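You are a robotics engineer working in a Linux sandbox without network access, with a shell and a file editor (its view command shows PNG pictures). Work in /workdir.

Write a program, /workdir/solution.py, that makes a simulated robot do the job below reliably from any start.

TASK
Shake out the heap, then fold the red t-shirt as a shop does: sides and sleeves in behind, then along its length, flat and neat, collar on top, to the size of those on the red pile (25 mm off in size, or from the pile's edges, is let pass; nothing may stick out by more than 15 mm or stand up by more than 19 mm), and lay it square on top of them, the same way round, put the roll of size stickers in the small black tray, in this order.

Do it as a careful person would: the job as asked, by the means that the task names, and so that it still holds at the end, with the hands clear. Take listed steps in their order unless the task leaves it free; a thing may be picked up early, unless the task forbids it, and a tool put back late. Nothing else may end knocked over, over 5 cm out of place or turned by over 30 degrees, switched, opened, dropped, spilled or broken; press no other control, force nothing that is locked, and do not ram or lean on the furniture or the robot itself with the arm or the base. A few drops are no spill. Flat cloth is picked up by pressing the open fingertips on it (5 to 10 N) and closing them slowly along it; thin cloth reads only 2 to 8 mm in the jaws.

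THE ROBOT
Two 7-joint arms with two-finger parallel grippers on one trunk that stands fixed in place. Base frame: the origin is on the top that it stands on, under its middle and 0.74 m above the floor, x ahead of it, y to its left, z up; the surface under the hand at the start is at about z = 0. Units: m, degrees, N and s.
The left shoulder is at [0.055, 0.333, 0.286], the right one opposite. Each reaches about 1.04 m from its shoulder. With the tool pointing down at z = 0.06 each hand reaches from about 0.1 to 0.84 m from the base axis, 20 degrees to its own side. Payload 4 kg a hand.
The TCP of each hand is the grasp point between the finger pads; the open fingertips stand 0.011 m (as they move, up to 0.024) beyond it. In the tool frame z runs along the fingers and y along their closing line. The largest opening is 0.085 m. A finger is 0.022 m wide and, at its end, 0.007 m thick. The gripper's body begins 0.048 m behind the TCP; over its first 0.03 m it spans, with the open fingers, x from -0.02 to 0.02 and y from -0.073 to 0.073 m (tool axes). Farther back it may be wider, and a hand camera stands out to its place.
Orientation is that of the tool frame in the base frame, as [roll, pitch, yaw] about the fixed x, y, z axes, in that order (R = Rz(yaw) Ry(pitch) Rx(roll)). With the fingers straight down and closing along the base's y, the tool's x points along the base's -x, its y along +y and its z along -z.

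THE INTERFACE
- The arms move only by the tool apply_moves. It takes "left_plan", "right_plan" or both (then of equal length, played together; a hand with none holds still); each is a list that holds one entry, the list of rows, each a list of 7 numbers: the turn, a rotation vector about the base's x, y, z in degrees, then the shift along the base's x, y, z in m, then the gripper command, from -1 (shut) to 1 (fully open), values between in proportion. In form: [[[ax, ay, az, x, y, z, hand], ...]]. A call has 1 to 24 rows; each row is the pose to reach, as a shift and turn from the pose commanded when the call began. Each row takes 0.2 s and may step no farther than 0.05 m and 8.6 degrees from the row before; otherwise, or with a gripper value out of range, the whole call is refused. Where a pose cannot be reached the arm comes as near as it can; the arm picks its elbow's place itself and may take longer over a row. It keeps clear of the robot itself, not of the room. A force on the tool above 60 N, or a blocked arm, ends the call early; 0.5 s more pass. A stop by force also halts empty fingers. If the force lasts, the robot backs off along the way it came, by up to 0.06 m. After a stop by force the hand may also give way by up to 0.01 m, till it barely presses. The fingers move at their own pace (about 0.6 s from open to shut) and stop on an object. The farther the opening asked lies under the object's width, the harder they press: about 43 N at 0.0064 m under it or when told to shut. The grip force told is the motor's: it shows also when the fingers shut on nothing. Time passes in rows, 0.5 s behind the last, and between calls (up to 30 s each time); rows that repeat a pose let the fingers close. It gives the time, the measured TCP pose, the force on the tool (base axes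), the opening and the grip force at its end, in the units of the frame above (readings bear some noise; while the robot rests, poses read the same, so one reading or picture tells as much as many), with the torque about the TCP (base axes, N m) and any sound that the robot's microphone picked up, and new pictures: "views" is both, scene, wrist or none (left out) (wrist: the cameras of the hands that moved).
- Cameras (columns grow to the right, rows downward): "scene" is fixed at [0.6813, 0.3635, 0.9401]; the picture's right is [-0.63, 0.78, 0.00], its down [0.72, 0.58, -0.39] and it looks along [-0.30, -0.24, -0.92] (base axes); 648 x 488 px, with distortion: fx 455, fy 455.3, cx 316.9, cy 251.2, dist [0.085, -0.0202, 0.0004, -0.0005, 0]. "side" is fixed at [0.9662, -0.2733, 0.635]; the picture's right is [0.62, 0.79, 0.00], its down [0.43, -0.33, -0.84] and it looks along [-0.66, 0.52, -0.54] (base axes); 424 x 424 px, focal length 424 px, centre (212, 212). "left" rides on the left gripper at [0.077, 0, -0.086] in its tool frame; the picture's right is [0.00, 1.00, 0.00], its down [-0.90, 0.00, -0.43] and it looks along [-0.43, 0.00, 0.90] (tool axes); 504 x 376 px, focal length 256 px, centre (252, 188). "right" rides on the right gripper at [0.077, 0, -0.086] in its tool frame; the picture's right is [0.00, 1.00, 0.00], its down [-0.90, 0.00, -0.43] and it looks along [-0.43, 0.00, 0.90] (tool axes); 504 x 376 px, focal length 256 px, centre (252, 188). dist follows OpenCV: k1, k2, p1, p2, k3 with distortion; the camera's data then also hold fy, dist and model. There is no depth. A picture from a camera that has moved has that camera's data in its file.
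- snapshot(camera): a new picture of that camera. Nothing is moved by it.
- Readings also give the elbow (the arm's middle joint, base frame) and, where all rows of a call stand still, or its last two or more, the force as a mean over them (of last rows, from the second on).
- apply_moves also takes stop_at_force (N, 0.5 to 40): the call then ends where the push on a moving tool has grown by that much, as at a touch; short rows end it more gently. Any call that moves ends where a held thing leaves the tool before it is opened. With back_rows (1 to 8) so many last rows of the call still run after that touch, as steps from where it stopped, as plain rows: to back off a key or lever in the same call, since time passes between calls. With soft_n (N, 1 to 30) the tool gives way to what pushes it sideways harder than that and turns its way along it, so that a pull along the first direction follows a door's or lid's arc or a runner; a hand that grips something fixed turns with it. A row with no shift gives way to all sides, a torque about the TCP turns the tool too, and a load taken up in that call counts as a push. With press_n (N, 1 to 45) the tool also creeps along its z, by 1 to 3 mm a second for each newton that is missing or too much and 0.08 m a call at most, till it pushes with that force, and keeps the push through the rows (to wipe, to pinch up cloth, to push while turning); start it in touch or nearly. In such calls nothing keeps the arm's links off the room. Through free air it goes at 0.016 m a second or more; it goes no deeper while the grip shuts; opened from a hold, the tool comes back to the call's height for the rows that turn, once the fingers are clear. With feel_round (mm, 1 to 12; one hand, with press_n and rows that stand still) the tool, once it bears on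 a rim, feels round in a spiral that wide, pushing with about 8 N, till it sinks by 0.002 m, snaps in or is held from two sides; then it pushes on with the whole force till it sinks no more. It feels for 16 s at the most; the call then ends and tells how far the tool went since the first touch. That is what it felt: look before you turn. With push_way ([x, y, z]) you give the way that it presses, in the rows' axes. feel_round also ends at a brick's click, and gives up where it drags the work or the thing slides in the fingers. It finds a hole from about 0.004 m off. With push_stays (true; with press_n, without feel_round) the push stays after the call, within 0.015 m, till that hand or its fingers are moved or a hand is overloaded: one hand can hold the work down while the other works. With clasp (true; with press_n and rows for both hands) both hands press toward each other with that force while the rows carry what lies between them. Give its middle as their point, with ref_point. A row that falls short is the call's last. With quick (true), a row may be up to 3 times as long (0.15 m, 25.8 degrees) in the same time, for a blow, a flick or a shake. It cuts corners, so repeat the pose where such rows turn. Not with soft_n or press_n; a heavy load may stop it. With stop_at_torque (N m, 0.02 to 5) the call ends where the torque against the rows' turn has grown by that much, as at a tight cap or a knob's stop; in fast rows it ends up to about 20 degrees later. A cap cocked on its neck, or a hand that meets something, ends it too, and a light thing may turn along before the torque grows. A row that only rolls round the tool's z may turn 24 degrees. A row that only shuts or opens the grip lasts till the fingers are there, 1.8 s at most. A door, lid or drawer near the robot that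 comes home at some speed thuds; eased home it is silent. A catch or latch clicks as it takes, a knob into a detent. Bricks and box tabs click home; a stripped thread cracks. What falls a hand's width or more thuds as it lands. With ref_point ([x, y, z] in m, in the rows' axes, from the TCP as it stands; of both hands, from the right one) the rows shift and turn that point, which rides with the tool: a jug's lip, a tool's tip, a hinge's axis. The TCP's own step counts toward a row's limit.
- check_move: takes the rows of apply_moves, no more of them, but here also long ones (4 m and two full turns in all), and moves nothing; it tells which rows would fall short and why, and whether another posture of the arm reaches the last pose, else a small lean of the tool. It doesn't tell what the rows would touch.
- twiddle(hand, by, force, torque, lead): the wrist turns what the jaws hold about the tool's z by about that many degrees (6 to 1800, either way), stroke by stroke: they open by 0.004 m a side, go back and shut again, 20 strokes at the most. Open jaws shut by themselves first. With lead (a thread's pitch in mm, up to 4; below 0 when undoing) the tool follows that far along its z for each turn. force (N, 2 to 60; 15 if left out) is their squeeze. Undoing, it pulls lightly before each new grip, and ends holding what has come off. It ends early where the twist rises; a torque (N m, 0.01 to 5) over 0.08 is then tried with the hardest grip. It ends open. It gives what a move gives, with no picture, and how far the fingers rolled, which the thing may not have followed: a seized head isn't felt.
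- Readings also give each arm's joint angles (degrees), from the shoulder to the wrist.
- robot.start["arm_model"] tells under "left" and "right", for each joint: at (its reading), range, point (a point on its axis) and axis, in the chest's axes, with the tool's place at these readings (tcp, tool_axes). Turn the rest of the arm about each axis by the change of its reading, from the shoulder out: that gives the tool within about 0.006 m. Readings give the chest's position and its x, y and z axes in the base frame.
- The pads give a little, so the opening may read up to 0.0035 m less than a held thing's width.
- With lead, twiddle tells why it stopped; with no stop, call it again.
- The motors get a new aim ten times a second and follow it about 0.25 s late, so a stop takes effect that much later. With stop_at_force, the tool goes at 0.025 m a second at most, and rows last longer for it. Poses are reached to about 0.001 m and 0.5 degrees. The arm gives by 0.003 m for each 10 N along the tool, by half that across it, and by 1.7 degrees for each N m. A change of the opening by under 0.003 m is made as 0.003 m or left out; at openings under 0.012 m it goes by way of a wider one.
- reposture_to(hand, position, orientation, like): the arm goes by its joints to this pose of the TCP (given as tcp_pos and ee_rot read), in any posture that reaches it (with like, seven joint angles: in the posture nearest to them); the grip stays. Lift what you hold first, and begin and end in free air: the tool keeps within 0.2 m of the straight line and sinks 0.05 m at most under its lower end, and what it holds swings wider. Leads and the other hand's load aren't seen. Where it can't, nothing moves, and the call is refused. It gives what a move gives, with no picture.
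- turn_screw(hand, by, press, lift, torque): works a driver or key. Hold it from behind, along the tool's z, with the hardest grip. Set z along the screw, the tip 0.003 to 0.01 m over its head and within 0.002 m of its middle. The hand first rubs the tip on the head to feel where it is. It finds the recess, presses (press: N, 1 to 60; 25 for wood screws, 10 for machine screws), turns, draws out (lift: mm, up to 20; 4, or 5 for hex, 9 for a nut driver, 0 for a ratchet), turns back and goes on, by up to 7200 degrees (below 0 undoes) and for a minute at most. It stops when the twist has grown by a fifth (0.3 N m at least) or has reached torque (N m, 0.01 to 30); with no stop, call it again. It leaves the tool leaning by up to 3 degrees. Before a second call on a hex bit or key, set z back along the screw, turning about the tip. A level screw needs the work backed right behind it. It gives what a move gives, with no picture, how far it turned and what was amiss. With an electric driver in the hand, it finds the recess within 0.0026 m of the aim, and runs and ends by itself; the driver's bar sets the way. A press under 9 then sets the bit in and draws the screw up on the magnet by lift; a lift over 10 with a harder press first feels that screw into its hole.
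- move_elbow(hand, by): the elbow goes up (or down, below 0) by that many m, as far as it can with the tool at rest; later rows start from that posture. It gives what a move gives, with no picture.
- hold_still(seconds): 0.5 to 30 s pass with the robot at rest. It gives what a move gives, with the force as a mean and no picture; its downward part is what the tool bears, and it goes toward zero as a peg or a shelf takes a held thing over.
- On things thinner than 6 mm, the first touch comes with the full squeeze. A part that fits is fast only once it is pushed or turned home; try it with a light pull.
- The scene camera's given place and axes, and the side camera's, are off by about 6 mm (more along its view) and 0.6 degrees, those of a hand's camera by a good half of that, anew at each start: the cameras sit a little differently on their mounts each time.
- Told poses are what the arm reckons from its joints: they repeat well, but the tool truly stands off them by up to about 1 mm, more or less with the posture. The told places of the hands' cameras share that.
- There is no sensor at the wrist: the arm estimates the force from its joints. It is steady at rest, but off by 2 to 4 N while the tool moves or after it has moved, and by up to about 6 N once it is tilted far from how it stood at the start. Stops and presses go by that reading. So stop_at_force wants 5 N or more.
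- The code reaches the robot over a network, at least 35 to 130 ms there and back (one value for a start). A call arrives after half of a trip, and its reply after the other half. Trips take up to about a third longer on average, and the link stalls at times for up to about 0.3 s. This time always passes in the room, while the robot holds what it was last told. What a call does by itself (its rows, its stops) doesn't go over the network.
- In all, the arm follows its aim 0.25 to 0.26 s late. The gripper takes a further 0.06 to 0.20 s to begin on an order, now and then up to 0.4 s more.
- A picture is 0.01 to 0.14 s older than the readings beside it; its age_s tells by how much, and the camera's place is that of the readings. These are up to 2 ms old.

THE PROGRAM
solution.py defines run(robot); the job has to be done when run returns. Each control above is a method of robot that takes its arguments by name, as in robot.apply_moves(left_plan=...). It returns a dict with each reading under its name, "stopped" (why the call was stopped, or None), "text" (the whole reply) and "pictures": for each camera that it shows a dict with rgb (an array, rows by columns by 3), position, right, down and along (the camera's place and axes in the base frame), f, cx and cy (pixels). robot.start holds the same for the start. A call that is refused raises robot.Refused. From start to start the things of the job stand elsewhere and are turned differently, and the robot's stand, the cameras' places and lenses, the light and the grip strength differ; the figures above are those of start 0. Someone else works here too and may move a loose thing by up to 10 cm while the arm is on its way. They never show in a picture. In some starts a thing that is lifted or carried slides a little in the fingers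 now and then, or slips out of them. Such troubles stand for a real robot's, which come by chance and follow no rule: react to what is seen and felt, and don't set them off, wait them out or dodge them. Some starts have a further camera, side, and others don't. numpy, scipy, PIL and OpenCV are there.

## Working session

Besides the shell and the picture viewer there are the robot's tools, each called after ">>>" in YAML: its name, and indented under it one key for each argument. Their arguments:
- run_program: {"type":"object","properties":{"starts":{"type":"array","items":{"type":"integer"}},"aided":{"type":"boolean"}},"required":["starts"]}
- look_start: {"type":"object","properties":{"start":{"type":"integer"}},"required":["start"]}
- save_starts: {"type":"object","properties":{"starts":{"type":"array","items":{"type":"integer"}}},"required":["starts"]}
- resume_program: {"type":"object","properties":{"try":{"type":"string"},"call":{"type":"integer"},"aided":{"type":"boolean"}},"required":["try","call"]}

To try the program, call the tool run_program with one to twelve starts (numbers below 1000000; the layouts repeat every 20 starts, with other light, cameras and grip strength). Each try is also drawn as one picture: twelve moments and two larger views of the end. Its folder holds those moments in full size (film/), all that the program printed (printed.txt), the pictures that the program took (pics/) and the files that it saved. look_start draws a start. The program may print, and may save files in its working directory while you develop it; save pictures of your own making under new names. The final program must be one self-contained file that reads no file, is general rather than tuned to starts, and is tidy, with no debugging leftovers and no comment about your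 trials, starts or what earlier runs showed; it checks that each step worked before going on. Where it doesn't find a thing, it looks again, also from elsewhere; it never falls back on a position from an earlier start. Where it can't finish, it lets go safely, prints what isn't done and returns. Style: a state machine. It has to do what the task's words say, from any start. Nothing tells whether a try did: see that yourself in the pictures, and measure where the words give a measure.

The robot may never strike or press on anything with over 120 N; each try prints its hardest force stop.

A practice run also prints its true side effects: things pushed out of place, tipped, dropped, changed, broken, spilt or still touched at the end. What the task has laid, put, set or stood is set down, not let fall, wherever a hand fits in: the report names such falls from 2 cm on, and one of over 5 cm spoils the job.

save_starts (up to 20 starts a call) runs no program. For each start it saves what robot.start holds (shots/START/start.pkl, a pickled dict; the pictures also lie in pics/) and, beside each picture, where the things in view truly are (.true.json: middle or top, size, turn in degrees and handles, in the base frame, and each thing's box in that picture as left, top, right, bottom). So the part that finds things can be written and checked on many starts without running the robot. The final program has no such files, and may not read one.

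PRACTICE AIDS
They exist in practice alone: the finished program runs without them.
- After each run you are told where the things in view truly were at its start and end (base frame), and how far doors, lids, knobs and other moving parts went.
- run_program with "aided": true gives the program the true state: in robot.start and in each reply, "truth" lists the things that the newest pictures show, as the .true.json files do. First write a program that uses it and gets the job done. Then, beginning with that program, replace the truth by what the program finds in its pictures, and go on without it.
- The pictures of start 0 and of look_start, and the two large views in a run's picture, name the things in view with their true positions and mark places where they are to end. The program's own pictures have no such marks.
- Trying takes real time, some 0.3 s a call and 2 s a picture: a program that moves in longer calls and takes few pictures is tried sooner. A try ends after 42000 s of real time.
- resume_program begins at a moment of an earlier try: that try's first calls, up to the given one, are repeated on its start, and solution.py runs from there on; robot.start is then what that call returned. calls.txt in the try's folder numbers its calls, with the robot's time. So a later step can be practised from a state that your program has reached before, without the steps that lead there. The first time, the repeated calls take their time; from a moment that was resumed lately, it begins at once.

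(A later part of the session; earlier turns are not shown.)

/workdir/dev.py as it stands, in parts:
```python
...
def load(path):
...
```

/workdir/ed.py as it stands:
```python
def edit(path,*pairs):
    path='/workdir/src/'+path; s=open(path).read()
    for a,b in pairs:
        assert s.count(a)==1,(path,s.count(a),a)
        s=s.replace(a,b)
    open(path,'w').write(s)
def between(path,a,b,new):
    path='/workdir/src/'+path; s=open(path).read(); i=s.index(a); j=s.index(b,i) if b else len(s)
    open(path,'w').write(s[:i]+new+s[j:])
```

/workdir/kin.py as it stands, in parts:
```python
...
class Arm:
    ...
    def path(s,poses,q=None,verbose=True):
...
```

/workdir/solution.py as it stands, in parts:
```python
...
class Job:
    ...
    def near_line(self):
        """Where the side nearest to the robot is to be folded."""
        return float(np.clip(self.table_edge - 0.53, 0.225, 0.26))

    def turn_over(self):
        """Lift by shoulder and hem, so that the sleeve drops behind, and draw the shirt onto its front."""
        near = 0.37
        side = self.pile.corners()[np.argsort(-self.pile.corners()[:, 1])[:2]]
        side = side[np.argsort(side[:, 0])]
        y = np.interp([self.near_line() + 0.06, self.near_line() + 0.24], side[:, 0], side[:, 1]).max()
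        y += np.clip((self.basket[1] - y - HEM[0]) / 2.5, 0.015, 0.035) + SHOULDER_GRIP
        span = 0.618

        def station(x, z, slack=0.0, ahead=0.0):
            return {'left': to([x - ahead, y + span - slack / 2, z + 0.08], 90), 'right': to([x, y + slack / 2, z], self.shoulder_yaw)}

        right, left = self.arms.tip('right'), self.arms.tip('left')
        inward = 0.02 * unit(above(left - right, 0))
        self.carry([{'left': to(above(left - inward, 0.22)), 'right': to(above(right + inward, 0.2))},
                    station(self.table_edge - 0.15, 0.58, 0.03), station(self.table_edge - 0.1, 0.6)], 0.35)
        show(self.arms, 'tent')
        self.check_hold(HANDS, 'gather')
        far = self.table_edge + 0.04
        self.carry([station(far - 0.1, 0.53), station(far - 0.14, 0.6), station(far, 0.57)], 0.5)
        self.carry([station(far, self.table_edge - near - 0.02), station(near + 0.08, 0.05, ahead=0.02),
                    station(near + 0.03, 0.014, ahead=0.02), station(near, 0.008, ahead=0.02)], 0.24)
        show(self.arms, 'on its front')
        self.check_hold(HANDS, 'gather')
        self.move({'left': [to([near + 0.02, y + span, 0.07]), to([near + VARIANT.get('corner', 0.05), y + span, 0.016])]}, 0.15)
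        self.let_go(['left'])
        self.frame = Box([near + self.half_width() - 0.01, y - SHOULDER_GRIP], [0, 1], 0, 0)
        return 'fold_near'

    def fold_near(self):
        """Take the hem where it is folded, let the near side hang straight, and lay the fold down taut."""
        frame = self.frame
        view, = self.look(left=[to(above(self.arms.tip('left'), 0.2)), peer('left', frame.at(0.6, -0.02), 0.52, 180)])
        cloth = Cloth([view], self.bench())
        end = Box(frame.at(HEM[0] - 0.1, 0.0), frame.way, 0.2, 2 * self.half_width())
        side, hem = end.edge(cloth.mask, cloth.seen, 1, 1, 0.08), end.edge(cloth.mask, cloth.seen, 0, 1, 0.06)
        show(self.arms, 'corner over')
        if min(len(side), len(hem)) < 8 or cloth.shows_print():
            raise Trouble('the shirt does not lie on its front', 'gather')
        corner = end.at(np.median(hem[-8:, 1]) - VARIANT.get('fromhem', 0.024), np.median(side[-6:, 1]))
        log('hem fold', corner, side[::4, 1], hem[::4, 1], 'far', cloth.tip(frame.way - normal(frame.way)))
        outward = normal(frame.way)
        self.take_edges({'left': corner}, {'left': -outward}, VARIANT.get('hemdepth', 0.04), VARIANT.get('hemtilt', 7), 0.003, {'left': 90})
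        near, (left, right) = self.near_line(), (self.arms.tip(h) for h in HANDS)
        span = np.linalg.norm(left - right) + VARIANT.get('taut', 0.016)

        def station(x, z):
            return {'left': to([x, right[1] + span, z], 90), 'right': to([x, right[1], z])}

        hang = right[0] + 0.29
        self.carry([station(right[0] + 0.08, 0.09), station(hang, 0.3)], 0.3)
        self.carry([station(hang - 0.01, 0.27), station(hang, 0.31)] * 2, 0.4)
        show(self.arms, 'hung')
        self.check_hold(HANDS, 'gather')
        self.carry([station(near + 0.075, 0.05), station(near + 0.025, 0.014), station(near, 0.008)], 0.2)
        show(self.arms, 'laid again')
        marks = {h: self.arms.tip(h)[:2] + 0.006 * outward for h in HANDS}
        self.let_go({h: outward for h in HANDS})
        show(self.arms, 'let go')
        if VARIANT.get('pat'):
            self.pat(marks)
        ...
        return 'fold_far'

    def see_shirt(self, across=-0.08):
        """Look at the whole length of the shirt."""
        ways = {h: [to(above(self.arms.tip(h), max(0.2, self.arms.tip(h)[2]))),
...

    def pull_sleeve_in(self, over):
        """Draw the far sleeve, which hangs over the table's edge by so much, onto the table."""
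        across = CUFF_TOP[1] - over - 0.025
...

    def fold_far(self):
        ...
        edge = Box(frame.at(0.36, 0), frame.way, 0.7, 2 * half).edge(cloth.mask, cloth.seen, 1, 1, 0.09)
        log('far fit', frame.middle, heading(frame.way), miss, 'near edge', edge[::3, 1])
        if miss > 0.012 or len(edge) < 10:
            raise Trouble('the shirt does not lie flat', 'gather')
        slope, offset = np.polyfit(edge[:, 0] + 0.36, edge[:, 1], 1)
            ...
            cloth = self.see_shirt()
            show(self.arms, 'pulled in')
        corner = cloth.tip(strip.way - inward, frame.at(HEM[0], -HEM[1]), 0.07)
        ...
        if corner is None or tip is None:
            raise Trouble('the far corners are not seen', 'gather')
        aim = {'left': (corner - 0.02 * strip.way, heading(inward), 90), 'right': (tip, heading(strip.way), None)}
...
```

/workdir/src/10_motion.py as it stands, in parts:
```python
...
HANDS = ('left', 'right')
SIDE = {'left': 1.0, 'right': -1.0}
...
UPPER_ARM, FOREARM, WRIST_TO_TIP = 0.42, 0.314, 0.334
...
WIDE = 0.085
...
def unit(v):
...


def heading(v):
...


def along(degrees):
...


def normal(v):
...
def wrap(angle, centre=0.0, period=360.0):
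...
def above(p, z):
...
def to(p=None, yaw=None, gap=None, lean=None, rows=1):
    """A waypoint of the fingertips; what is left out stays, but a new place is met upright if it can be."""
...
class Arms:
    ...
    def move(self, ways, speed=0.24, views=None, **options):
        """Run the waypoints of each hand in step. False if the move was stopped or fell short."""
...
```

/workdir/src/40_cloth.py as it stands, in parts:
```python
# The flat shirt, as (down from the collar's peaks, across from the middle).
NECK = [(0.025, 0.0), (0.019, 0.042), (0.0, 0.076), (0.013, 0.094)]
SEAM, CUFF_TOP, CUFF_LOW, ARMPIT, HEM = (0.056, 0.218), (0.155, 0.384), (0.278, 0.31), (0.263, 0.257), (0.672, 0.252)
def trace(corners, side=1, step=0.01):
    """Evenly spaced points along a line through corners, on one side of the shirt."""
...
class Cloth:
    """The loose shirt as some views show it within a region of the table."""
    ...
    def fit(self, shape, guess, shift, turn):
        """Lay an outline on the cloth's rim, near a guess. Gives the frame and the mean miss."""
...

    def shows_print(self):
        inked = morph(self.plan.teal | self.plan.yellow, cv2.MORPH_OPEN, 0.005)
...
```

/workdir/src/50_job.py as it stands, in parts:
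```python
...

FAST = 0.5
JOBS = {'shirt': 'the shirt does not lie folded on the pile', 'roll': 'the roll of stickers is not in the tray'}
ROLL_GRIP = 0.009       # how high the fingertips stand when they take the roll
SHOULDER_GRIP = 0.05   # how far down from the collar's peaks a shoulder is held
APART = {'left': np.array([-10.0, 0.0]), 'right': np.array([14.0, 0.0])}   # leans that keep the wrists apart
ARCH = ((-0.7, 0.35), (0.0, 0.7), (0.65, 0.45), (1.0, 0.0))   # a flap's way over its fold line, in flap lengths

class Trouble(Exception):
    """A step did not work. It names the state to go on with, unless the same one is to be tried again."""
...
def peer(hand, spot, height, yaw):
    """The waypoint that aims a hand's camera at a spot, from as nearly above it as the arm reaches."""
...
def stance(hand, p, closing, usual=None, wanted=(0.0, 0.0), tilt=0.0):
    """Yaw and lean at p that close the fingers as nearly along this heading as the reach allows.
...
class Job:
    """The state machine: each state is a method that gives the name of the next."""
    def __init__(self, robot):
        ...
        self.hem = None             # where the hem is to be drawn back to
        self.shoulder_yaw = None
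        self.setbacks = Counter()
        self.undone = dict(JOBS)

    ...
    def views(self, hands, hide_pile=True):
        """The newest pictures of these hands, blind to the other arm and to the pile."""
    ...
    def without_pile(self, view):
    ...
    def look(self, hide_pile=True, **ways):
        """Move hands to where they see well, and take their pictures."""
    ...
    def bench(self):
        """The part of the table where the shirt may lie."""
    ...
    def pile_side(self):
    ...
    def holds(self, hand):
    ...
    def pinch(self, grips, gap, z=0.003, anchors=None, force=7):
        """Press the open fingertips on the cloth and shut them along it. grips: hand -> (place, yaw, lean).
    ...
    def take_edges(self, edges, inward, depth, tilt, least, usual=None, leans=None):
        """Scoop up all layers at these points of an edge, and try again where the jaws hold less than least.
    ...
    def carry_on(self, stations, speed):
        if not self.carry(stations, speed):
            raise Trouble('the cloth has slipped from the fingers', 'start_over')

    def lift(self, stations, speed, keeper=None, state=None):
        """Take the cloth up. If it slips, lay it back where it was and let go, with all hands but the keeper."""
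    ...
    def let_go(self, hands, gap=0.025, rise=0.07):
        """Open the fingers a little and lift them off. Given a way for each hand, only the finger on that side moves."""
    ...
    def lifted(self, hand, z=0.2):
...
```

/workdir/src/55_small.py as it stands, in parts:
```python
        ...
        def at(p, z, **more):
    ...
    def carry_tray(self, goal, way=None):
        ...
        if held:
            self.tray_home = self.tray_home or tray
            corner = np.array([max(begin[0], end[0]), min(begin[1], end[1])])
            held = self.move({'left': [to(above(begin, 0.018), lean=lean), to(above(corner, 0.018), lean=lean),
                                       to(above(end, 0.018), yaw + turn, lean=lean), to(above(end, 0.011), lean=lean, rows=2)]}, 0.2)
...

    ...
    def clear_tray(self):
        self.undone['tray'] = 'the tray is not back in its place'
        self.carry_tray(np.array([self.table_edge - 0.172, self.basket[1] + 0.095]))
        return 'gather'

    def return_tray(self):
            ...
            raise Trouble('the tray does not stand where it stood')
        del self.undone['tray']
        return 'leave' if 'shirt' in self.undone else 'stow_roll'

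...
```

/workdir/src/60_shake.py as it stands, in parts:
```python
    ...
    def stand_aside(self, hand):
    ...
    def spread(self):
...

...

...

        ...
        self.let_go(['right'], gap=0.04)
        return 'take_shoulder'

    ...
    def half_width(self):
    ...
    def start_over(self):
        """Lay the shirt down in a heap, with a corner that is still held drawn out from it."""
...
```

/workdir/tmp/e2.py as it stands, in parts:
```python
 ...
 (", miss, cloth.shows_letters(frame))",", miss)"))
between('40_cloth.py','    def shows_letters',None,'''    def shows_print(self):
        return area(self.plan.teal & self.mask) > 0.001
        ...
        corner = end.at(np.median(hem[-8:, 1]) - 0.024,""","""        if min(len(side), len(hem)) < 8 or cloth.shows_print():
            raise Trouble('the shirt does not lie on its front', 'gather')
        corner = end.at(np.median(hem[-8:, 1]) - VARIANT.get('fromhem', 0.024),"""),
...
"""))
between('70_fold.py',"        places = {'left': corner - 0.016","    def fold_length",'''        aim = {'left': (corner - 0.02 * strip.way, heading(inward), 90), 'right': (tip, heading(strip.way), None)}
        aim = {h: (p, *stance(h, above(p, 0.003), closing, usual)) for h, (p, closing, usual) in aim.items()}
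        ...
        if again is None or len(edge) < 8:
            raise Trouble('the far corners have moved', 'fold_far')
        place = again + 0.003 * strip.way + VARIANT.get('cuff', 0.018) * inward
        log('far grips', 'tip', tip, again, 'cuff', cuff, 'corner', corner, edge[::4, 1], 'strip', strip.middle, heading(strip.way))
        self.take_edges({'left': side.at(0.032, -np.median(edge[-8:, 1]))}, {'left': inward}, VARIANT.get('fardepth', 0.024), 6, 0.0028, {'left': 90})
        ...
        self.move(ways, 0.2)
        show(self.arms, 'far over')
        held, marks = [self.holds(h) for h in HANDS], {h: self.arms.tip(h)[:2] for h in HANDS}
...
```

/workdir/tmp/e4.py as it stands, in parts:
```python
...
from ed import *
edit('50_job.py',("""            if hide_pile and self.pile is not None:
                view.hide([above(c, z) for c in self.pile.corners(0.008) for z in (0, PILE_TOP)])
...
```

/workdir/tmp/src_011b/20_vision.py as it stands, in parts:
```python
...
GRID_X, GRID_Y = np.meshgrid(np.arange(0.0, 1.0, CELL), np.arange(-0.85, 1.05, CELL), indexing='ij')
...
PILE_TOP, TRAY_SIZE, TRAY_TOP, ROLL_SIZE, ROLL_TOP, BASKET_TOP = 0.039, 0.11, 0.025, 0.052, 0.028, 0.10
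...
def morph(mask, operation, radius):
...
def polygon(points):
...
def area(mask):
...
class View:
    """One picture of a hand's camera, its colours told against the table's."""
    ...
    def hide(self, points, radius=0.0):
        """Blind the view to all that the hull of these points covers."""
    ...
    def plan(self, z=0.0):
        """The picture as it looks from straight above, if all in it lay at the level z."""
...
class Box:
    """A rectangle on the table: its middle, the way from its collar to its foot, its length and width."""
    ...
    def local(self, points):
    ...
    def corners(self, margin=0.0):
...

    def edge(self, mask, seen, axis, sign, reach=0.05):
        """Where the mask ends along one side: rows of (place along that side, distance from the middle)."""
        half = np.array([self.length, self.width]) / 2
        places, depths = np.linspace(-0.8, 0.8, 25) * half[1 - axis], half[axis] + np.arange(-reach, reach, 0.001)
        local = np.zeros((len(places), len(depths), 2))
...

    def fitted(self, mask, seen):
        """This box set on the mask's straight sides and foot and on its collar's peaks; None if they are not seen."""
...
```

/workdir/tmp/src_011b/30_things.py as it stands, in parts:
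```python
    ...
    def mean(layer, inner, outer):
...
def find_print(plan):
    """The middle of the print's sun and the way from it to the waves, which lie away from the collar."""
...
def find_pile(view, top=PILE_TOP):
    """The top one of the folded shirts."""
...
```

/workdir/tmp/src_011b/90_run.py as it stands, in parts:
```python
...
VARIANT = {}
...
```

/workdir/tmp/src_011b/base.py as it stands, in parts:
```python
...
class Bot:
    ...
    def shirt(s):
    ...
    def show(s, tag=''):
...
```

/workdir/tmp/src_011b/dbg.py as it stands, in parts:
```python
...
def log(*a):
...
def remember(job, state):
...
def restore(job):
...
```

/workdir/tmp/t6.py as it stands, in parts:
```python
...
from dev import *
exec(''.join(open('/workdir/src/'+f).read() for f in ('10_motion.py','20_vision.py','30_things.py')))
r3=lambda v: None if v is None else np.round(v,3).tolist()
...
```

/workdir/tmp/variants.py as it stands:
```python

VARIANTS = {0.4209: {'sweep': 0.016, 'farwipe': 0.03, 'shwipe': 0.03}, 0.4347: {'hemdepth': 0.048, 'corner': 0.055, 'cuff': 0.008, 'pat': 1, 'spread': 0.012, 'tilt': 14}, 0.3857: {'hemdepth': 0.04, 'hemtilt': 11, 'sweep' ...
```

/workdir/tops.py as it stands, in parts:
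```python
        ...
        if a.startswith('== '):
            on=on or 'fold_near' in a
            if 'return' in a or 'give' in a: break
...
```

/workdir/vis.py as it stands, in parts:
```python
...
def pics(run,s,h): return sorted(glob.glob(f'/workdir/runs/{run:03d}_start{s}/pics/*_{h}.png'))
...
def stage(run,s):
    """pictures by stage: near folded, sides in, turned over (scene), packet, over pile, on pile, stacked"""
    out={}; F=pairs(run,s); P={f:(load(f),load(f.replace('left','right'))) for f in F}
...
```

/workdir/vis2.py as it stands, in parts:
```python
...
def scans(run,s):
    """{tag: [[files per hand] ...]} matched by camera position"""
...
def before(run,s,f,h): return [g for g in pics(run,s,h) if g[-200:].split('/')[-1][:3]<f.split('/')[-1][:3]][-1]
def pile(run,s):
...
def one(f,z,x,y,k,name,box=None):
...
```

```bash
cd /workdir && cat > src/70_fold.py <<'E'

    # ---- folding the sides in

    def near_line(self):
        """Where the side nearest to the robot is to be folded."""
        return float(np.clip(self.table_edge - 0.53, 0.225, 0.26))

    def turn_over(self):
        """Lift by shoulder and hem, so that the sleeve drops behind, and draw the shirt onto its front."""
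        near, span = 0.37, 0.618
        side = self.pile.corners()[np.argsort(-self.pile.corners()[:, 1])[:2]]
        side = side[np.argsort(side[:, 0])]
        y = np.interp([self.near_line() + 0.06, self.near_line() + 0.24], side[:, 0], side[:, 1]).max()
        y += np.clip((self.basket[1] - y - HEM[0]) / 2.5, 0.015, 0.035) + SHOULDER_GRIP

        def station(x, z, slack=0.0, ahead=0.0):
            return {'left': to([x - ahead, y + span - slack / 2, z + 0.08], 90), 'right': to([x, y + slack / 2, z], self.shoulder_yaw)}

        right, left = self.arms.tip('right'), self.arms.tip('left')
        inward = 0.02 * unit(above(left - right, 0))
        self.lift([{'left': to(above(left - inward, 0.22)), 'right': to(above(right + inward, 0.2))},
                   station(self.table_edge - 0.15, 0.58, 0.03), station(self.table_edge - 0.1, 0.6)], 0.35, 'left', 'take_shoulder')
        show(self.arms, 'tent')
        if VARIANT.pop('again', 0): raise Trouble('test', 'start_over')
        far = self.table_edge + 0.04
        self.carry_on([station(far - 0.1, 0.53), station(far - 0.14, 0.6), station(far, 0.57)], 0.5)
        self.carry_on([station(far, self.table_edge - near - 0.02), station(near + 0.08, 0.05, ahead=0.02),
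                       station(near + 0.03, 0.014, ahead=0.02), station(near, 0.008, ahead=0.02)], 0.24)
        show(self.arms, 'on its front')
        self.move({'left': [to([near + 0.02, y + span, 0.07]), to([near + VARIANT.get('corner', 0.04), y + span, 0.016])]}, 0.15)
        self.let_go(['left'])
        self.frame = Box([near + self.half_width() - 0.01, y - SHOULDER_GRIP], [0, 1], 0, 0)
        return 'fold_near'

    def fold_near(self):
        """Take the hem where it is folded, let the near side hang straight, and lay the fold down taut."""
        frame, outward = self.frame, normal(self.frame.way)
        view, = self.look(left=[self.lifted('left'), peer('left', frame.at(0.6, -0.02), 0.52, 180)])
        cloth = Cloth([view], self.bench())
        end = Box(frame.at(HEM[0] - 0.1, 0.0), frame.way, 0.2, 2 * self.half_width())
        side, hem = end.edge(cloth.mask, cloth.seen, 1, 1, 0.08), end.edge(cloth.mask, cloth.seen, 0, 1, 0.06)
        show(self.arms, 'corner over')
        if min(len(side), len(hem)) < 8 or cloth.shows_print():
            raise Trouble('the shirt does not lie on its front', 'start_over')
        if VARIANT.get('stop') == 'near': return 'done'
        corner = end.at(np.median(hem[-8:, 1]) - VARIANT.get('fromhem', 0.022), np.median(side[-6:, 1]))
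        log('hem fold', corner, side[::4, 1], hem[::4, 1], 'far', cloth.tip(frame.way - outward))
        self.take_edges({'left': corner}, {'left': -outward}, VARIANT.get('hemdepth', 0.04), VARIANT.get('hemtilt', 9), 0.003, {'left': 90})
        near, (left, right) = self.near_line(), (self.arms.tip(h) for h in HANDS)
        span, hang = np.linalg.norm(left - right) + VARIANT.get('taut', 0.022), right[0] + 0.29

        def station(x, z):
            return {'left': to([x, right[1] + span, z], 90), 'right': to([x, right[1], z])}

        self.lift([station(right[0] + 0.08, 0.09), station(hang, 0.3)], 0.3, 'right')
        self.carry_on([station(hang - 0.01, 0.27), station(hang, 0.31)] * 2, 0.4)
        show(self.arms, 'hung')
        self.carry_on([station(near + 0.075, 0.05), station(near + 0.025, 0.014), station(near, 0.008)], 0.2)
        show(self.arms, 'laid again')
        self.let_go({h: outward for h in HANDS})
        show(self.arms, 'let go')
        self.frame = Box([near + self.half_width() - 0.01, frame.middle[1]], frame.way, 0, 0)
        return 'fold_far'

    def see_shirt(self, across=-0.08):
        """Look at the whole length of the shirt."""
        ways = {h: [self.lifted(h), to(above(self.frame.at(0.35 + 0.24 * SIDE[h], across), 0.42), 270 * SIDE[h], WIDE)] for h in HANDS}
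        return Cloth(self.look(**ways), self.bench())

    def pull_sleeve_in(self, over):
        """Draw the far sleeve, which hangs over the table's edge by so much, onto the table."""
        across = CUFF_TOP[1] - over - 0.025
        place = self.frame.at(np.interp(across, [SEAM[1], CUFF_TOP[1]], [SEAM[0], CUFF_TOP[0]]) + 0.04, -across)
        yaw, lean = stance('right', above(place, 0.003), heading(self.frame.way))
        self.move({'right': to(above(place, 0.2), yaw, 0.03, lean)}, FAST)
        self.pinch({'right': (place, yaw, lean)}, 0.03)
        pull = (over + 0.025) * normal(self.frame.way)
        self.move({'right': [to(above(place + 0.4 * pull, 0.03)), to(above(place + pull, 0.016))]}, 0.15)
        self.let_go(['right'])

    def take_far_side(self, cloth, way, cuff):
        """Look at the far corners of hem and cuff from close by and pinch them. Gives the tip of the cuff."""
        inward = normal(way)
        corner = cloth.tip(way - inward, self.frame.at(HEM[0], -HEM[1]), 0.07)
        tip = cloth.tip(-inward - 0.3 * way, cuff, 0.18)
        if corner is None or tip is None:
            raise Trouble('the far corners are not seen')
        aim = {'left': (corner - 0.02 * way, heading(inward), 90), 'right': (tip, heading(way), None)}
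        aim = {h: (p, *stance(h, above(p, 0.003), closing, usual)) for h, (p, closing, usual) in aim.items()}
        left, right = (Cloth([view], self.bench()) for view in self.look(**{h: to(above(p, 0.15), yaw, WIDE, lean) for h, (p, yaw, lean) in aim.items()}))
        side = Box(corner - 0.05 * way, way, 0.1, 0.0)
        edge, tip = side.edge(left.mask, left.seen, 1, -1, 0.03), right.tip(-inward - 0.3 * way, tip, 0.04)
        if tip is None or len(edge) < 8:
            raise Trouble('the far corners have moved')
        log('far grips', 'tip', tip, 'cuff', cuff, 'corner', corner, edge[::4, 1])
        self.take_edges({'left': side.at(0.032, -np.median(edge[-8:, 1]))}, {'left': inward}, VARIANT.get('fardepth', 0.032), VARIANT.get('fartilt', 10), 0.0027, {'left': 90})
        for deeper in (0.0, 0.008):
            self.pinch({'right': (tip + 0.003 * way + (CUFF_GRIP + deeper) * inward, *aim['right'][1:])}, 0.03)
            if self.holds('right'):
                return tip
            self.let_go(['right'])
        self.let_go({'left': -inward})
        raise Trouble('the cuff cannot be pinched')

    def fold_far(self):
        """Fold the far side and its sleeve over onto the back, and smooth the cuff down."""
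        cloth, half = self.see_shirt(), self.half_width()
        show(self.arms, 'near folded')
        shape = np.vstack([trace(NECK[:3], 1), trace(NECK + [SEAM, CUFF_TOP, CUFF_LOW, ARMPIT, HEM, (HEM[0], 0.0)], -1)])
        frame, miss = cloth.fit(shape, self.frame, 0.06, 10)
        edge = Box(frame.at(0.36, 0), frame.way, 0.7, 2 * half).edge(cloth.mask, cloth.seen, 1, 1, 0.09)
        log('far fit', frame.middle, heading(frame.way), miss, 'near edge', edge[::3, 1])
        if miss > 0.012 or len(edge) < 10:
            raise Trouble('the shirt does not lie flat', 'start_over')
        slope, offset = np.polyfit(edge[:, 0] + 0.36, edge[:, 1], 1)
        strip = Box(frame.at(0, offset - half), along(heading(frame.way) + np.degrees(slope)), 0, 0)
        self.frame, inward = frame, normal(strip.way)
        cuff = frame.at(CUFF_TOP[0], -CUFF_TOP[1])
        over = cuff[0] - self.table_edge
        if over > 0.004:
            if cloth.tip(-inward)[0] > self.table_edge - 0.015:
                self.pull_sleeve_in(over)
                cloth = self.see_shirt()
            show(self.arms, 'pulled in')
        tip = self.take_far_side(cloth, strip.way, cuff)
        flat = {'left': self.arms.tip('left')[:2], 'right': (cuff if over > 0.004 else tip) + CUFF_GRIP * inward}
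        stations = [{} for _ in ARCH]
        for hand, line, taken_up in (('left', half - VARIANT.get('taper', 0.01), 0.004), ('right', half, VARIANT.get('taken', 0.055))):
            down, across = strip.local(flat[hand])
            flap = -line - across - taken_up
            for station, (share, up) in zip(stations, ARCH):
                station[hand] = to(above(strip.at(down, share * flap - line), 0.018 + up * flap))
        self.lift(stations, 0.2)
        show(self.arms, 'far over')
        cuff = self.arms.tip('right')[:2]
        self.let_go({h: inward for h in HANDS})
        self.move({'right': [to(above(cuff + on * inward, z), gap=0.016, rows=2)
                             for on, z in ((-0.06, 0.053), (-0.06, 0.013), (0.035, 0.013), (0.05, 0.063))]}, 0.15)
        show(self.arms, 'swept')
        self.frame = strip
        return 'fold_length'
E
python3 - <<'E'
from ed import *
edit('50_job.py',("ROLL_GRIP = 0.009 ","CUFF_GRIP = 0.016       # how far from its tip a cuff is held\nROLL_GRIP = 0.009 "))
E
```

```text
(no output)
```

```bash
cd /workdir && cat > src/75_length.py <<'E'

    # ---- folding along the length

    def fold_length(self):
        """Lift the collar end by the shoulders and turn it over onto the hem."""
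        cloth = self.see_shirt(0.0)
        show(self.arms, 'sides in')
        strip = Box(self.frame.at(HEM[0] / 2, 0), self.frame.way, HEM[0], 2 * self.half_width()).fitted(cloth.mask, cloth.seen)
        if strip is None:
            raise Trouble('the folded sides are not seen')
        top = strip.edge(cloth.mask, cloth.seen, 0, -1, 0.06)
        near, far = (strip.edge(cloth.mask, cloth.seen, 1, sign, span=0.9) for sign in (1, -1))
        log('strip', strip.middle, heading(strip.way), strip.length, strip.width, 'top', top[::3, 1], 'near', near[::2, 1], 'far', far[::2, 1])
        if abs(strip.width - self.pile.width) > 0.04 or abs(strip.length - HEM[0]) > 0.05:
            raise Trouble('the sides are not folded in to the width of the pile', 'start_over')
        neck = strip.at(-strip.length / 2, (near[1:5, 1].mean() - far[1:5, 1].mean()) / 2)
        hem = self.hem = strip.at(strip.length / 2, (near[-4:, 1].max() - far[-4:, 1].max()) / 2)
        frame, slant = Box(neck, unit(hem - neck), 0, 0), strip.way - normal(strip.way)
        corner = cloth.tip(slant)
        half = (near[1:5, 1].mean() + far[1:5, 1].mean()) / 2
        sides = {h: strip.local(neck)[1] - SIDE[h] * (half - VARIANT.get('shin', 0.024)) for h in HANDS}
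        shoulders = {h: strip.at(-np.interp(sides[h], top[:, 0], top[:, 1]), sides[h]) for h in HANDS}
        self.take_edges(shoulders, {h: frame.way for h in HANDS}, VARIANT.get('shdepth', 0.038), VARIANT.get('shtilt', 5), 0.0028, leans=APART)
        held_at = {h: frame.local(self.arms.tip(h)[:2]) - [0, SIDE[h] * VARIANT.get('shspread', 0.003)] for h in HANDS}
        fold = self.pile.length + VARIANT.get('longer', 0.029)
        drag = min(frame.at(2 * fold, 0)[1] - 0.26, frame.at(fold, 0)[1] - self.pile_side() - 0.03)
        log('held at', held_at, 'fold', fold, 'drag', drag, 'neck', neck, 'hem', hem)

        def station(crease, share, z):
            """The hands at a share of the collar end's length from the crease: -1 as it lay, 1 turned over."""
            apart = np.clip(0.33 - share / 1.5, 0, 1)
            return {h: to(above(crease.at(share * (fold - held_at[h][0]), held_at[h][1]), z), lean=apart * APART[h]) for h in HANDS}

        def carry(stations, back=None, **options):
            if not self.carry(stations, 0.2, **options):
                holding = [h for h in HANDS if self.holds(h)]
                self.move({h: back[h] for h in holding if back}, 0.2)
                self.let_go(HANDS)
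                raise Trouble('the collar end has slipped from the fingers', 'draw_back')

        crease = Box(frame.at(fold - drag, 0), frame.way, 0, 0)
        begin, end = (station(Box(frame.at(fold - moved, 0), frame.way, 0, 0), -1, 0.07) for moved in (0, drag + 0.03))
        if VARIANT.get('slip'): self.carry([begin, station(Box(frame.at(fold - VARIANT.pop('slip'), 0), frame.way, 0, 0), -1, 0.07)], 0.2); self.move({'right': to(gap=0.02, rows=3)}); end = {h: to() for h in HANDS}; begin = end
        carry([begin, end])
        show(self.arms, 'dragged')
        carry([station(crease, -0.75, 0.13), station(crease, 0.0, 0.17), station(crease, 0.4, 0.14), {h: to() for h in HANDS}], end, views='wrist')
        moved = Cloth(self.views(['left']), self.bench(), 0.008).tip(slant, corner - drag * frame.way, 0.07)
        log('hem corner', corner - drag * frame.way, moved)
        if moved is not None:
            hem = hem + moved - corner
            way = unit(hem - frame.at(-drag, 0))
            crease = Box(hem - (HEM[0] - fold) * way, way, 0, 0)
        carry([station(crease, 0.7, 0.09), station(crease, 1.0, 0.018)], end)
        show(self.arms, 'turned over')
        self.let_go({h: crease.way for h in HANDS}, 0.03)
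        show(self.arms, 'let go')
        self.packet = Box(crease.at(fold / 2 - 0.008, 0), -crease.way, fold - 0.025, strip.width)
        return 'stack'

    def draw_back(self):
        """Tow the shirt by its hem back to where it lay with its sides folded in."""
        way = self.frame.way
        self.stand_aside('right')
        view, = self.look(left=[self.lifted('left'), peer('left', self.hem - 0.25 * way, 0.55, 180)])
        cloth = Cloth([view], self.bench())
        if len(cloth.rim) == 0:
            raise Trouble('the hem is not seen')
        end = cloth.rim[(cloth.rim - cloth.tip(way)) @ way > -0.07]
        across = end @ normal(way)
        middle = end[np.argmin(np.abs(across - (across.min() + across.max()) / 2))]
        log('draw back', middle, self.hem)
        self.take_edges({'left': middle}, {'left': -way}, 0.036, 4, 0.002)
        home = self.hem + self.arms.tip('left')[:2] - middle
        self.move({'left': [self.lifted('left', 0.02), to(above(home, 0.02)), to(above(home, 0.01))]}, 0.15)
        self.let_go({'left': way})
        show(self.arms, 'drawn back')
        return 'fold_length'
E
cat > src/80_stack.py <<'E'

    # ---- onto the pile

    def see_packet(self):
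        """Measure the folded shirt on the table with the left camera, and the pile anew with the right one."""
        left, right = self.look(left=[self.lifted('left'), peer('left', self.packet.middle, 0.55, 180)],
                                right=[self.lifted('right'), peer('right', self.pile.middle, 0.585, -270)], hide_pile=False)
        pile = find_pile(right)
        log('pile again', pile and (self.pile.local(pile.middle), heading(pile.way) - heading(self.pile.way), pile.length, pile.width))
        if pile is not None and np.linalg.norm(pile.middle - self.pile.middle) > 0.006:
            self.pile = pile
        cloth = Cloth([self.without_pile(left)], self.bench(), 0.01)
        found = find_print(cloth.plan)
        if found is None:
            raise Trouble('the front of the folded shirt is not on top', 'start_over')
        packet = self.packet.fitted(cloth.mask, cloth.seen) or Box(found[0] - 0.075 * found[1], found[1], 0.35, 0.28).fitted(cloth.mask, cloth.seen)
        if packet is None:
            raise Trouble('the outline of the folded shirt is not seen')
        log('packet', packet.middle, heading(packet.way), packet.length, packet.width, 'sun', packet.local(found[0]), heading(found[1]), 'stray', cloth.strays(packet), 'ink', cloth.ink())
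        for axis in (0, 1): log('   edge', axis, *[packet.edge(cloth.mask, cloth.seen, axis, sign, span=0.9)[::3, 1] for sign in (-1, 1)])
        if max(abs(packet.length - self.pile.length), abs(packet.width - self.pile.width), cloth.strays(packet)) > 0.033:
            raise Trouble('the folded shirt is not neat or not of the right size', 'start_over')
        self.packet = packet
        return cloth

    def stack(self):
        """Lift the folded shirt by its sides near the collar, all layers together, and draw it onto the pile from the far side."""
        cloth = self.see_packet()
        packet, pile, half = self.packet, self.pile, self.packet.length / 2
        show(self.arms, 'folded')
        down = max(2 * packet.length - HEM[0] + VARIANT.get('behind', 0.034), 0.055) - half
        inward = {h: -SIDE[h] * normal(packet.way) for h in HANDS}
        edges = {h: packet.edge(cloth.mask, cloth.seen, 1, SIDE[h]) for h in HANDS}
        edges = {h: packet.at(down, SIDE[h] * np.interp(down + np.linspace(0, 0.03, 4), *e.T).max()) for h, e in edges.items()}
        self.take_edges(edges, inward, VARIANT.get('bite', 0.039), VARIANT.get('tilt', 13), 0.0055, {'left': 90, 'right': -270})
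        held = {h: packet.local(self.arms.tip(h)[:2]) + [0, SIDE[h] * VARIANT.get('spread', 0.013)] for h in HANDS}
        states = {h: self.arms.state(h) for h in HANDS}
        down = np.mean([held[h][0] for h in HANDS])
        hang, turn = half - down, wrap(heading(pile.way) - heading(packet.way), 90)

        def station(middle, z, share):
            """The hands with the line between them at middle, turned by a share of the whole turn."""
            frame, ways = Box(middle, along(heading(packet.way) + share * turn), 0, 0), {}
            for hand in HANDS:
                p, lean = frame.at(held[hand][0] - down, held[hand][1]), states[hand][4:6]
                lean = np.linalg.norm(lean) * along(heading(lean) + share * turn)
                lean[0] = min(lean[0], np.degrees((p[0] - 0.235) / WRIST_TO_TIP) + 30 * (1 - share))
                ways[hand] = to(above(p, z), min(states[hand][3] + share * turn, 280), lean=lean)
            return ways

        begin, end = packet.at(down, 0), pile.at(down - 0.003, 0.003)
        start, top = begin + hang * packet.way, PILE_TOP + hang + 0.035
        first = pile.at(half + VARIANT.get('beyond', 0.035), VARIANT.get('aside', 0.015))
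        log('stack', held, turn, first, end)
        self.lift([station(begin + 0.04 * packet.way, 0.06, 0), station(start, hang + 0.02, 0)], 0.24)
        show(self.arms, 'peeled')
        self.carry_on([station(start, top, 0)] + [station(start + u * (first - start), top, u) for u in np.linspace(0.2, 1, 5)], 0.2)
        show(self.arms, 'over the pile')
        self.carry([station(first, top - 0.045, 1), station(end + 0.085 * pile.way, PILE_TOP + 0.075, 1),
                    station(end + 0.025 * pile.way, PILE_TOP + 0.028, 1), station(end, PILE_TOP + 0.016, 1)], 0.2)
        show(self.arms, 'on the pile')
        if self.arms.tip('right')[2] > PILE_TOP + 0.06:
            raise Trouble('the cloth has slipped from the fingers', 'start_over')
        self.let_go({h: SIDE[h] * normal(pile.way) for h in HANDS}, 0.04)
        show(self.arms, 'let go')
        self.stacked = True
        return 'inspect'

    def inspect(self):
        """See that the shirt lies square on the pile, with its print showing."""
        self.move({h: self.lifted(h, 0.25) for h in HANDS}, FAST)
        self.stand_aside('left')
        view, = self.look(right=peer('right', self.pile.middle, 0.585, -270), hide_pile=False)
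        show(self.arms, 'stacked')
        shirt, cloth = find_pile(view, PILE_TOP + 0.02), Cloth([view], GRID_X > 0.125, PILE_TOP + 0.02)
        log('result', shirt and (self.pile.local(shirt.middle), heading(shirt.way) - heading(self.pile.way), shirt.length, shirt.width), 'stray', cloth.strays(self.pile), 'ink', cloth.ink())
        if shirt is None or cloth.ink() < PRINT_AREA * 0.8 or cloth.strays(self.pile) > 0.035 or shirt.way @ self.pile.way < 0.99:
            raise Trouble('the shirt does not lie square on the pile', 'take_off')
        del self.undone['shirt']
        self.stand_aside('right')
        return 'return_tray'

    def take_off(self):
        """Take the shirt from the pile again."""
        place = self.pile.at(-0.04, 0.0)
        yaw, lean = stance('right', above(place, PILE_TOP), heading(self.pile.way) + 90)
        self.move({'right': to(above(place, 0.2), yaw, 0.05, lean)}, FAST)
        self.pinch({'right': (place, yaw, lean)}, 0.05, PILE_TOP + 0.025, force=6)
        self.stacked = False
        return 'start_over'
E
cat > src/90_run.py <<'E'

    # ---- ending

    def give_up(self):
        """Lay down what is held, and put the tray back if its place is free."""
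        if self.pile is None or self.basket is None or self.table_edge is None:
            return 'done'
        self.start_over()
        if self.tray_home is None:
            return 'leave'
        view, = self.look(left=peer('left', self.tray_home.middle, 0.5, 180))
        covered = Cloth([view], self.bench()).mask & polygon(self.tray_home.corners(0.03))
        return 'leave' if covered.any() else 'return_tray'

    def leave(self):
        self.move({h: self.lifted(h, 0.25) for h in HANDS}, FAST)
        return 'done'

    def after(self, state, trouble):
        """The state to go on with when this one has not worked."""
        print(f'Setback in {state}: {trouble}.')
        log('TROUBLE', str(trouble))
        self.setbacks[state] += 1
        following = getattr(trouble, 'state', None) or state
        if state in WAY_OUT:
            return following if self.setbacks[state] < 4 else WAY_OUT[state]
        if self.setbacks[state] % 3 == 0 and following not in AFRESH:
            following = 'start_over'
        late = self.arms.reply['clock'] > LAST_START and following in AFRESH
        if VARIANT.get('late', 1e9) < self.arms.reply['clock'] and following in AFRESH: late = True
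        return 'give_up' if late or sum(self.setbacks.values()) > 20 else following


def run(robot):
    VARIANT.update(VARIANTS.get(round(robot.start['left_tcp_pos'][0], 4), DEFAULT))
    job, state = Job(robot), 'survey'
    state = restore(job) or state
    while state != 'done':
        log('==', state)
        remember(job, state)
        try:
            state = getattr(job, state)()
        except (Trouble, robot.Refused) as trouble:
            state = job.after(state, trouble)
    print('Not done: ' + '; '.join(job.undone.values()) + '.' if job.undone else 'Done.')


VARIANT = {}
DEFAULT = {'late': 260}
E
python3 - <<'E'
from ed import *
edit('55_small.py',("return 'leave' if 'shirt' in self.undone else 'stow_roll'","return 'stow_roll' if self.stacked else 'leave'"),
("""        self.undone['tray'] = 'the tray is not back in its place'
""",""),("            self.tray_home = self.tray_home or tray\n","            self.tray_home = self.tray_home or tray\n            self.undone['tray'] = 'the tray is not back in its place'\n"),
("del self.undone['tray']","self.undone.pop('tray', None)"))
edit('50_job.py',("        self.shoulder_yaw = None\n","        self.shoulder_yaw = None\n        self.stacked = False\n"),
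("FAST = 0.5\n","""FAST = 0.5
LAST_START = 640        # after so many seconds the shirt is not begun anew
AFRESH = ('start_over', 'gather', 'shake', 'take_off')
WAY_OUT = {'survey': 'done', 'find_things': 'done', 'clear_roll': 'leave', 'clear_tray': 'give_up', 'return_tray': 'leave',
           'stow_roll': 'leave', 'check_roll': 'leave', 'give_up': 'leave', 'leave': 'done'}   # when a state fails for good
"""))
edit('20_vision.py',("def edge(self, mask, seen, axis, sign, reach=0.05):","def edge(self, mask, seen, axis, sign, reach=0.05, span=0.8):"),("np.linspace(-0.8, 0.8, 25)","np.linspace(-span, span, 25)"))
between('40_cloth.py',"    def shows_print",None,'''    def ink(self):
        """The area of the print's sun and waves that shows."""
        inked = morph(self.plan.teal | self.plan.yellow, cv2.MORPH_OPEN, 0.005)
        return area(inked & morph(self.mask, cv2.MORPH_ERODE, 0.01))

    def shows_print(self):
        return self.ink() > 0.15 * PRINT_AREA

    def strays(self, box):
        """How far the cloth reaches beyond a box."""
        return float((np.abs(box.local(self.rim)) - [box.length / 2, box.width / 2]).max(initial=0.0))
''')
edit('40_cloth.py',("NECK = [","PRINT_AREA = 0.011\nNECK = ["))
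E
python3 - <<'E'
from vis2 import *
for s in (0,1,3,6,9,11,12,14,15,18):
    S=scans(11,s); f=before(11,s,S['stack','right'][0],'right'); b=pile(11,s); v=View(load(f),0.085)
    c=Cloth([v],GRID_X>0.125,0.059); sh=find_pile(v,0.059)
    F=[f for f in pics(11,s,'right') if not os.path.exists(f.replace('right','left'))]
    v=View(load(F[1]),0.085); v.hide([above(c_,z) for c_ in b.corners(0.008) for z in (0,PILE_TOP)]); d=Cloth([v],GRID_X>0.125)
    F=[f for f in pics(11,s,'left') if not os.path.exists(f.replace('left','right')) and int(f[-12:-9])>60]
    v=View(load(F[0]),0.085); v.hide([above(c_,z) for c_ in b.corners(0.008) for z in (0,PILE_TOP)]); e=Cloth([v],(GRID_X>0.125)&(GRID_Y<b.middle[1]+0.85))
    print(s,'ink',round(c.ink(),4),'stray',round(c.strays(b),3),round(sh.length,3),round(sh.width,3),'diag',round(d.ink(),4),'back',round(e.ink(),4),round(area(e.mask),3))
E
```

```text
0 ink 0.0123 stray 0.027 0.341 0.312 diag 0.0084 back 0.0 0.212
1 ink 0.0121 stray 0.02 0.335 0.294 diag 0.0063 back 0.0 0.202
3 ink 0.0117 stray 0.021 0.336 0.301 diag 0.0094 back 0.0 0.212
6 ink 0.0131 stray 0.026 0.344 0.303 diag 0.0076 back 0.0 0.206
9 ink 0.0113 stray 0.022 0.351 0.286 diag 0.0112 back 0.0 0.208
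11 ink 0.0124 stray 0.015 0.345 0.301 diag 0.003 back 0.0 0.215
12 ink 0.0122 stray 0.024 0.343 0.302 diag 0.0074 back 0.0 0.184
14 ink 0.0116 stray 0.021 0.35 0.294 diag 0.0075 back 0.0 0.183
15 ink 0.0065 stray 0.016 0.344 0.283 diag 0.0063 back 0.0 0.209
18 ink 0.0126 stray 0.028 0.339 0.291 diag 0.0091 back 0.0 0.182
```

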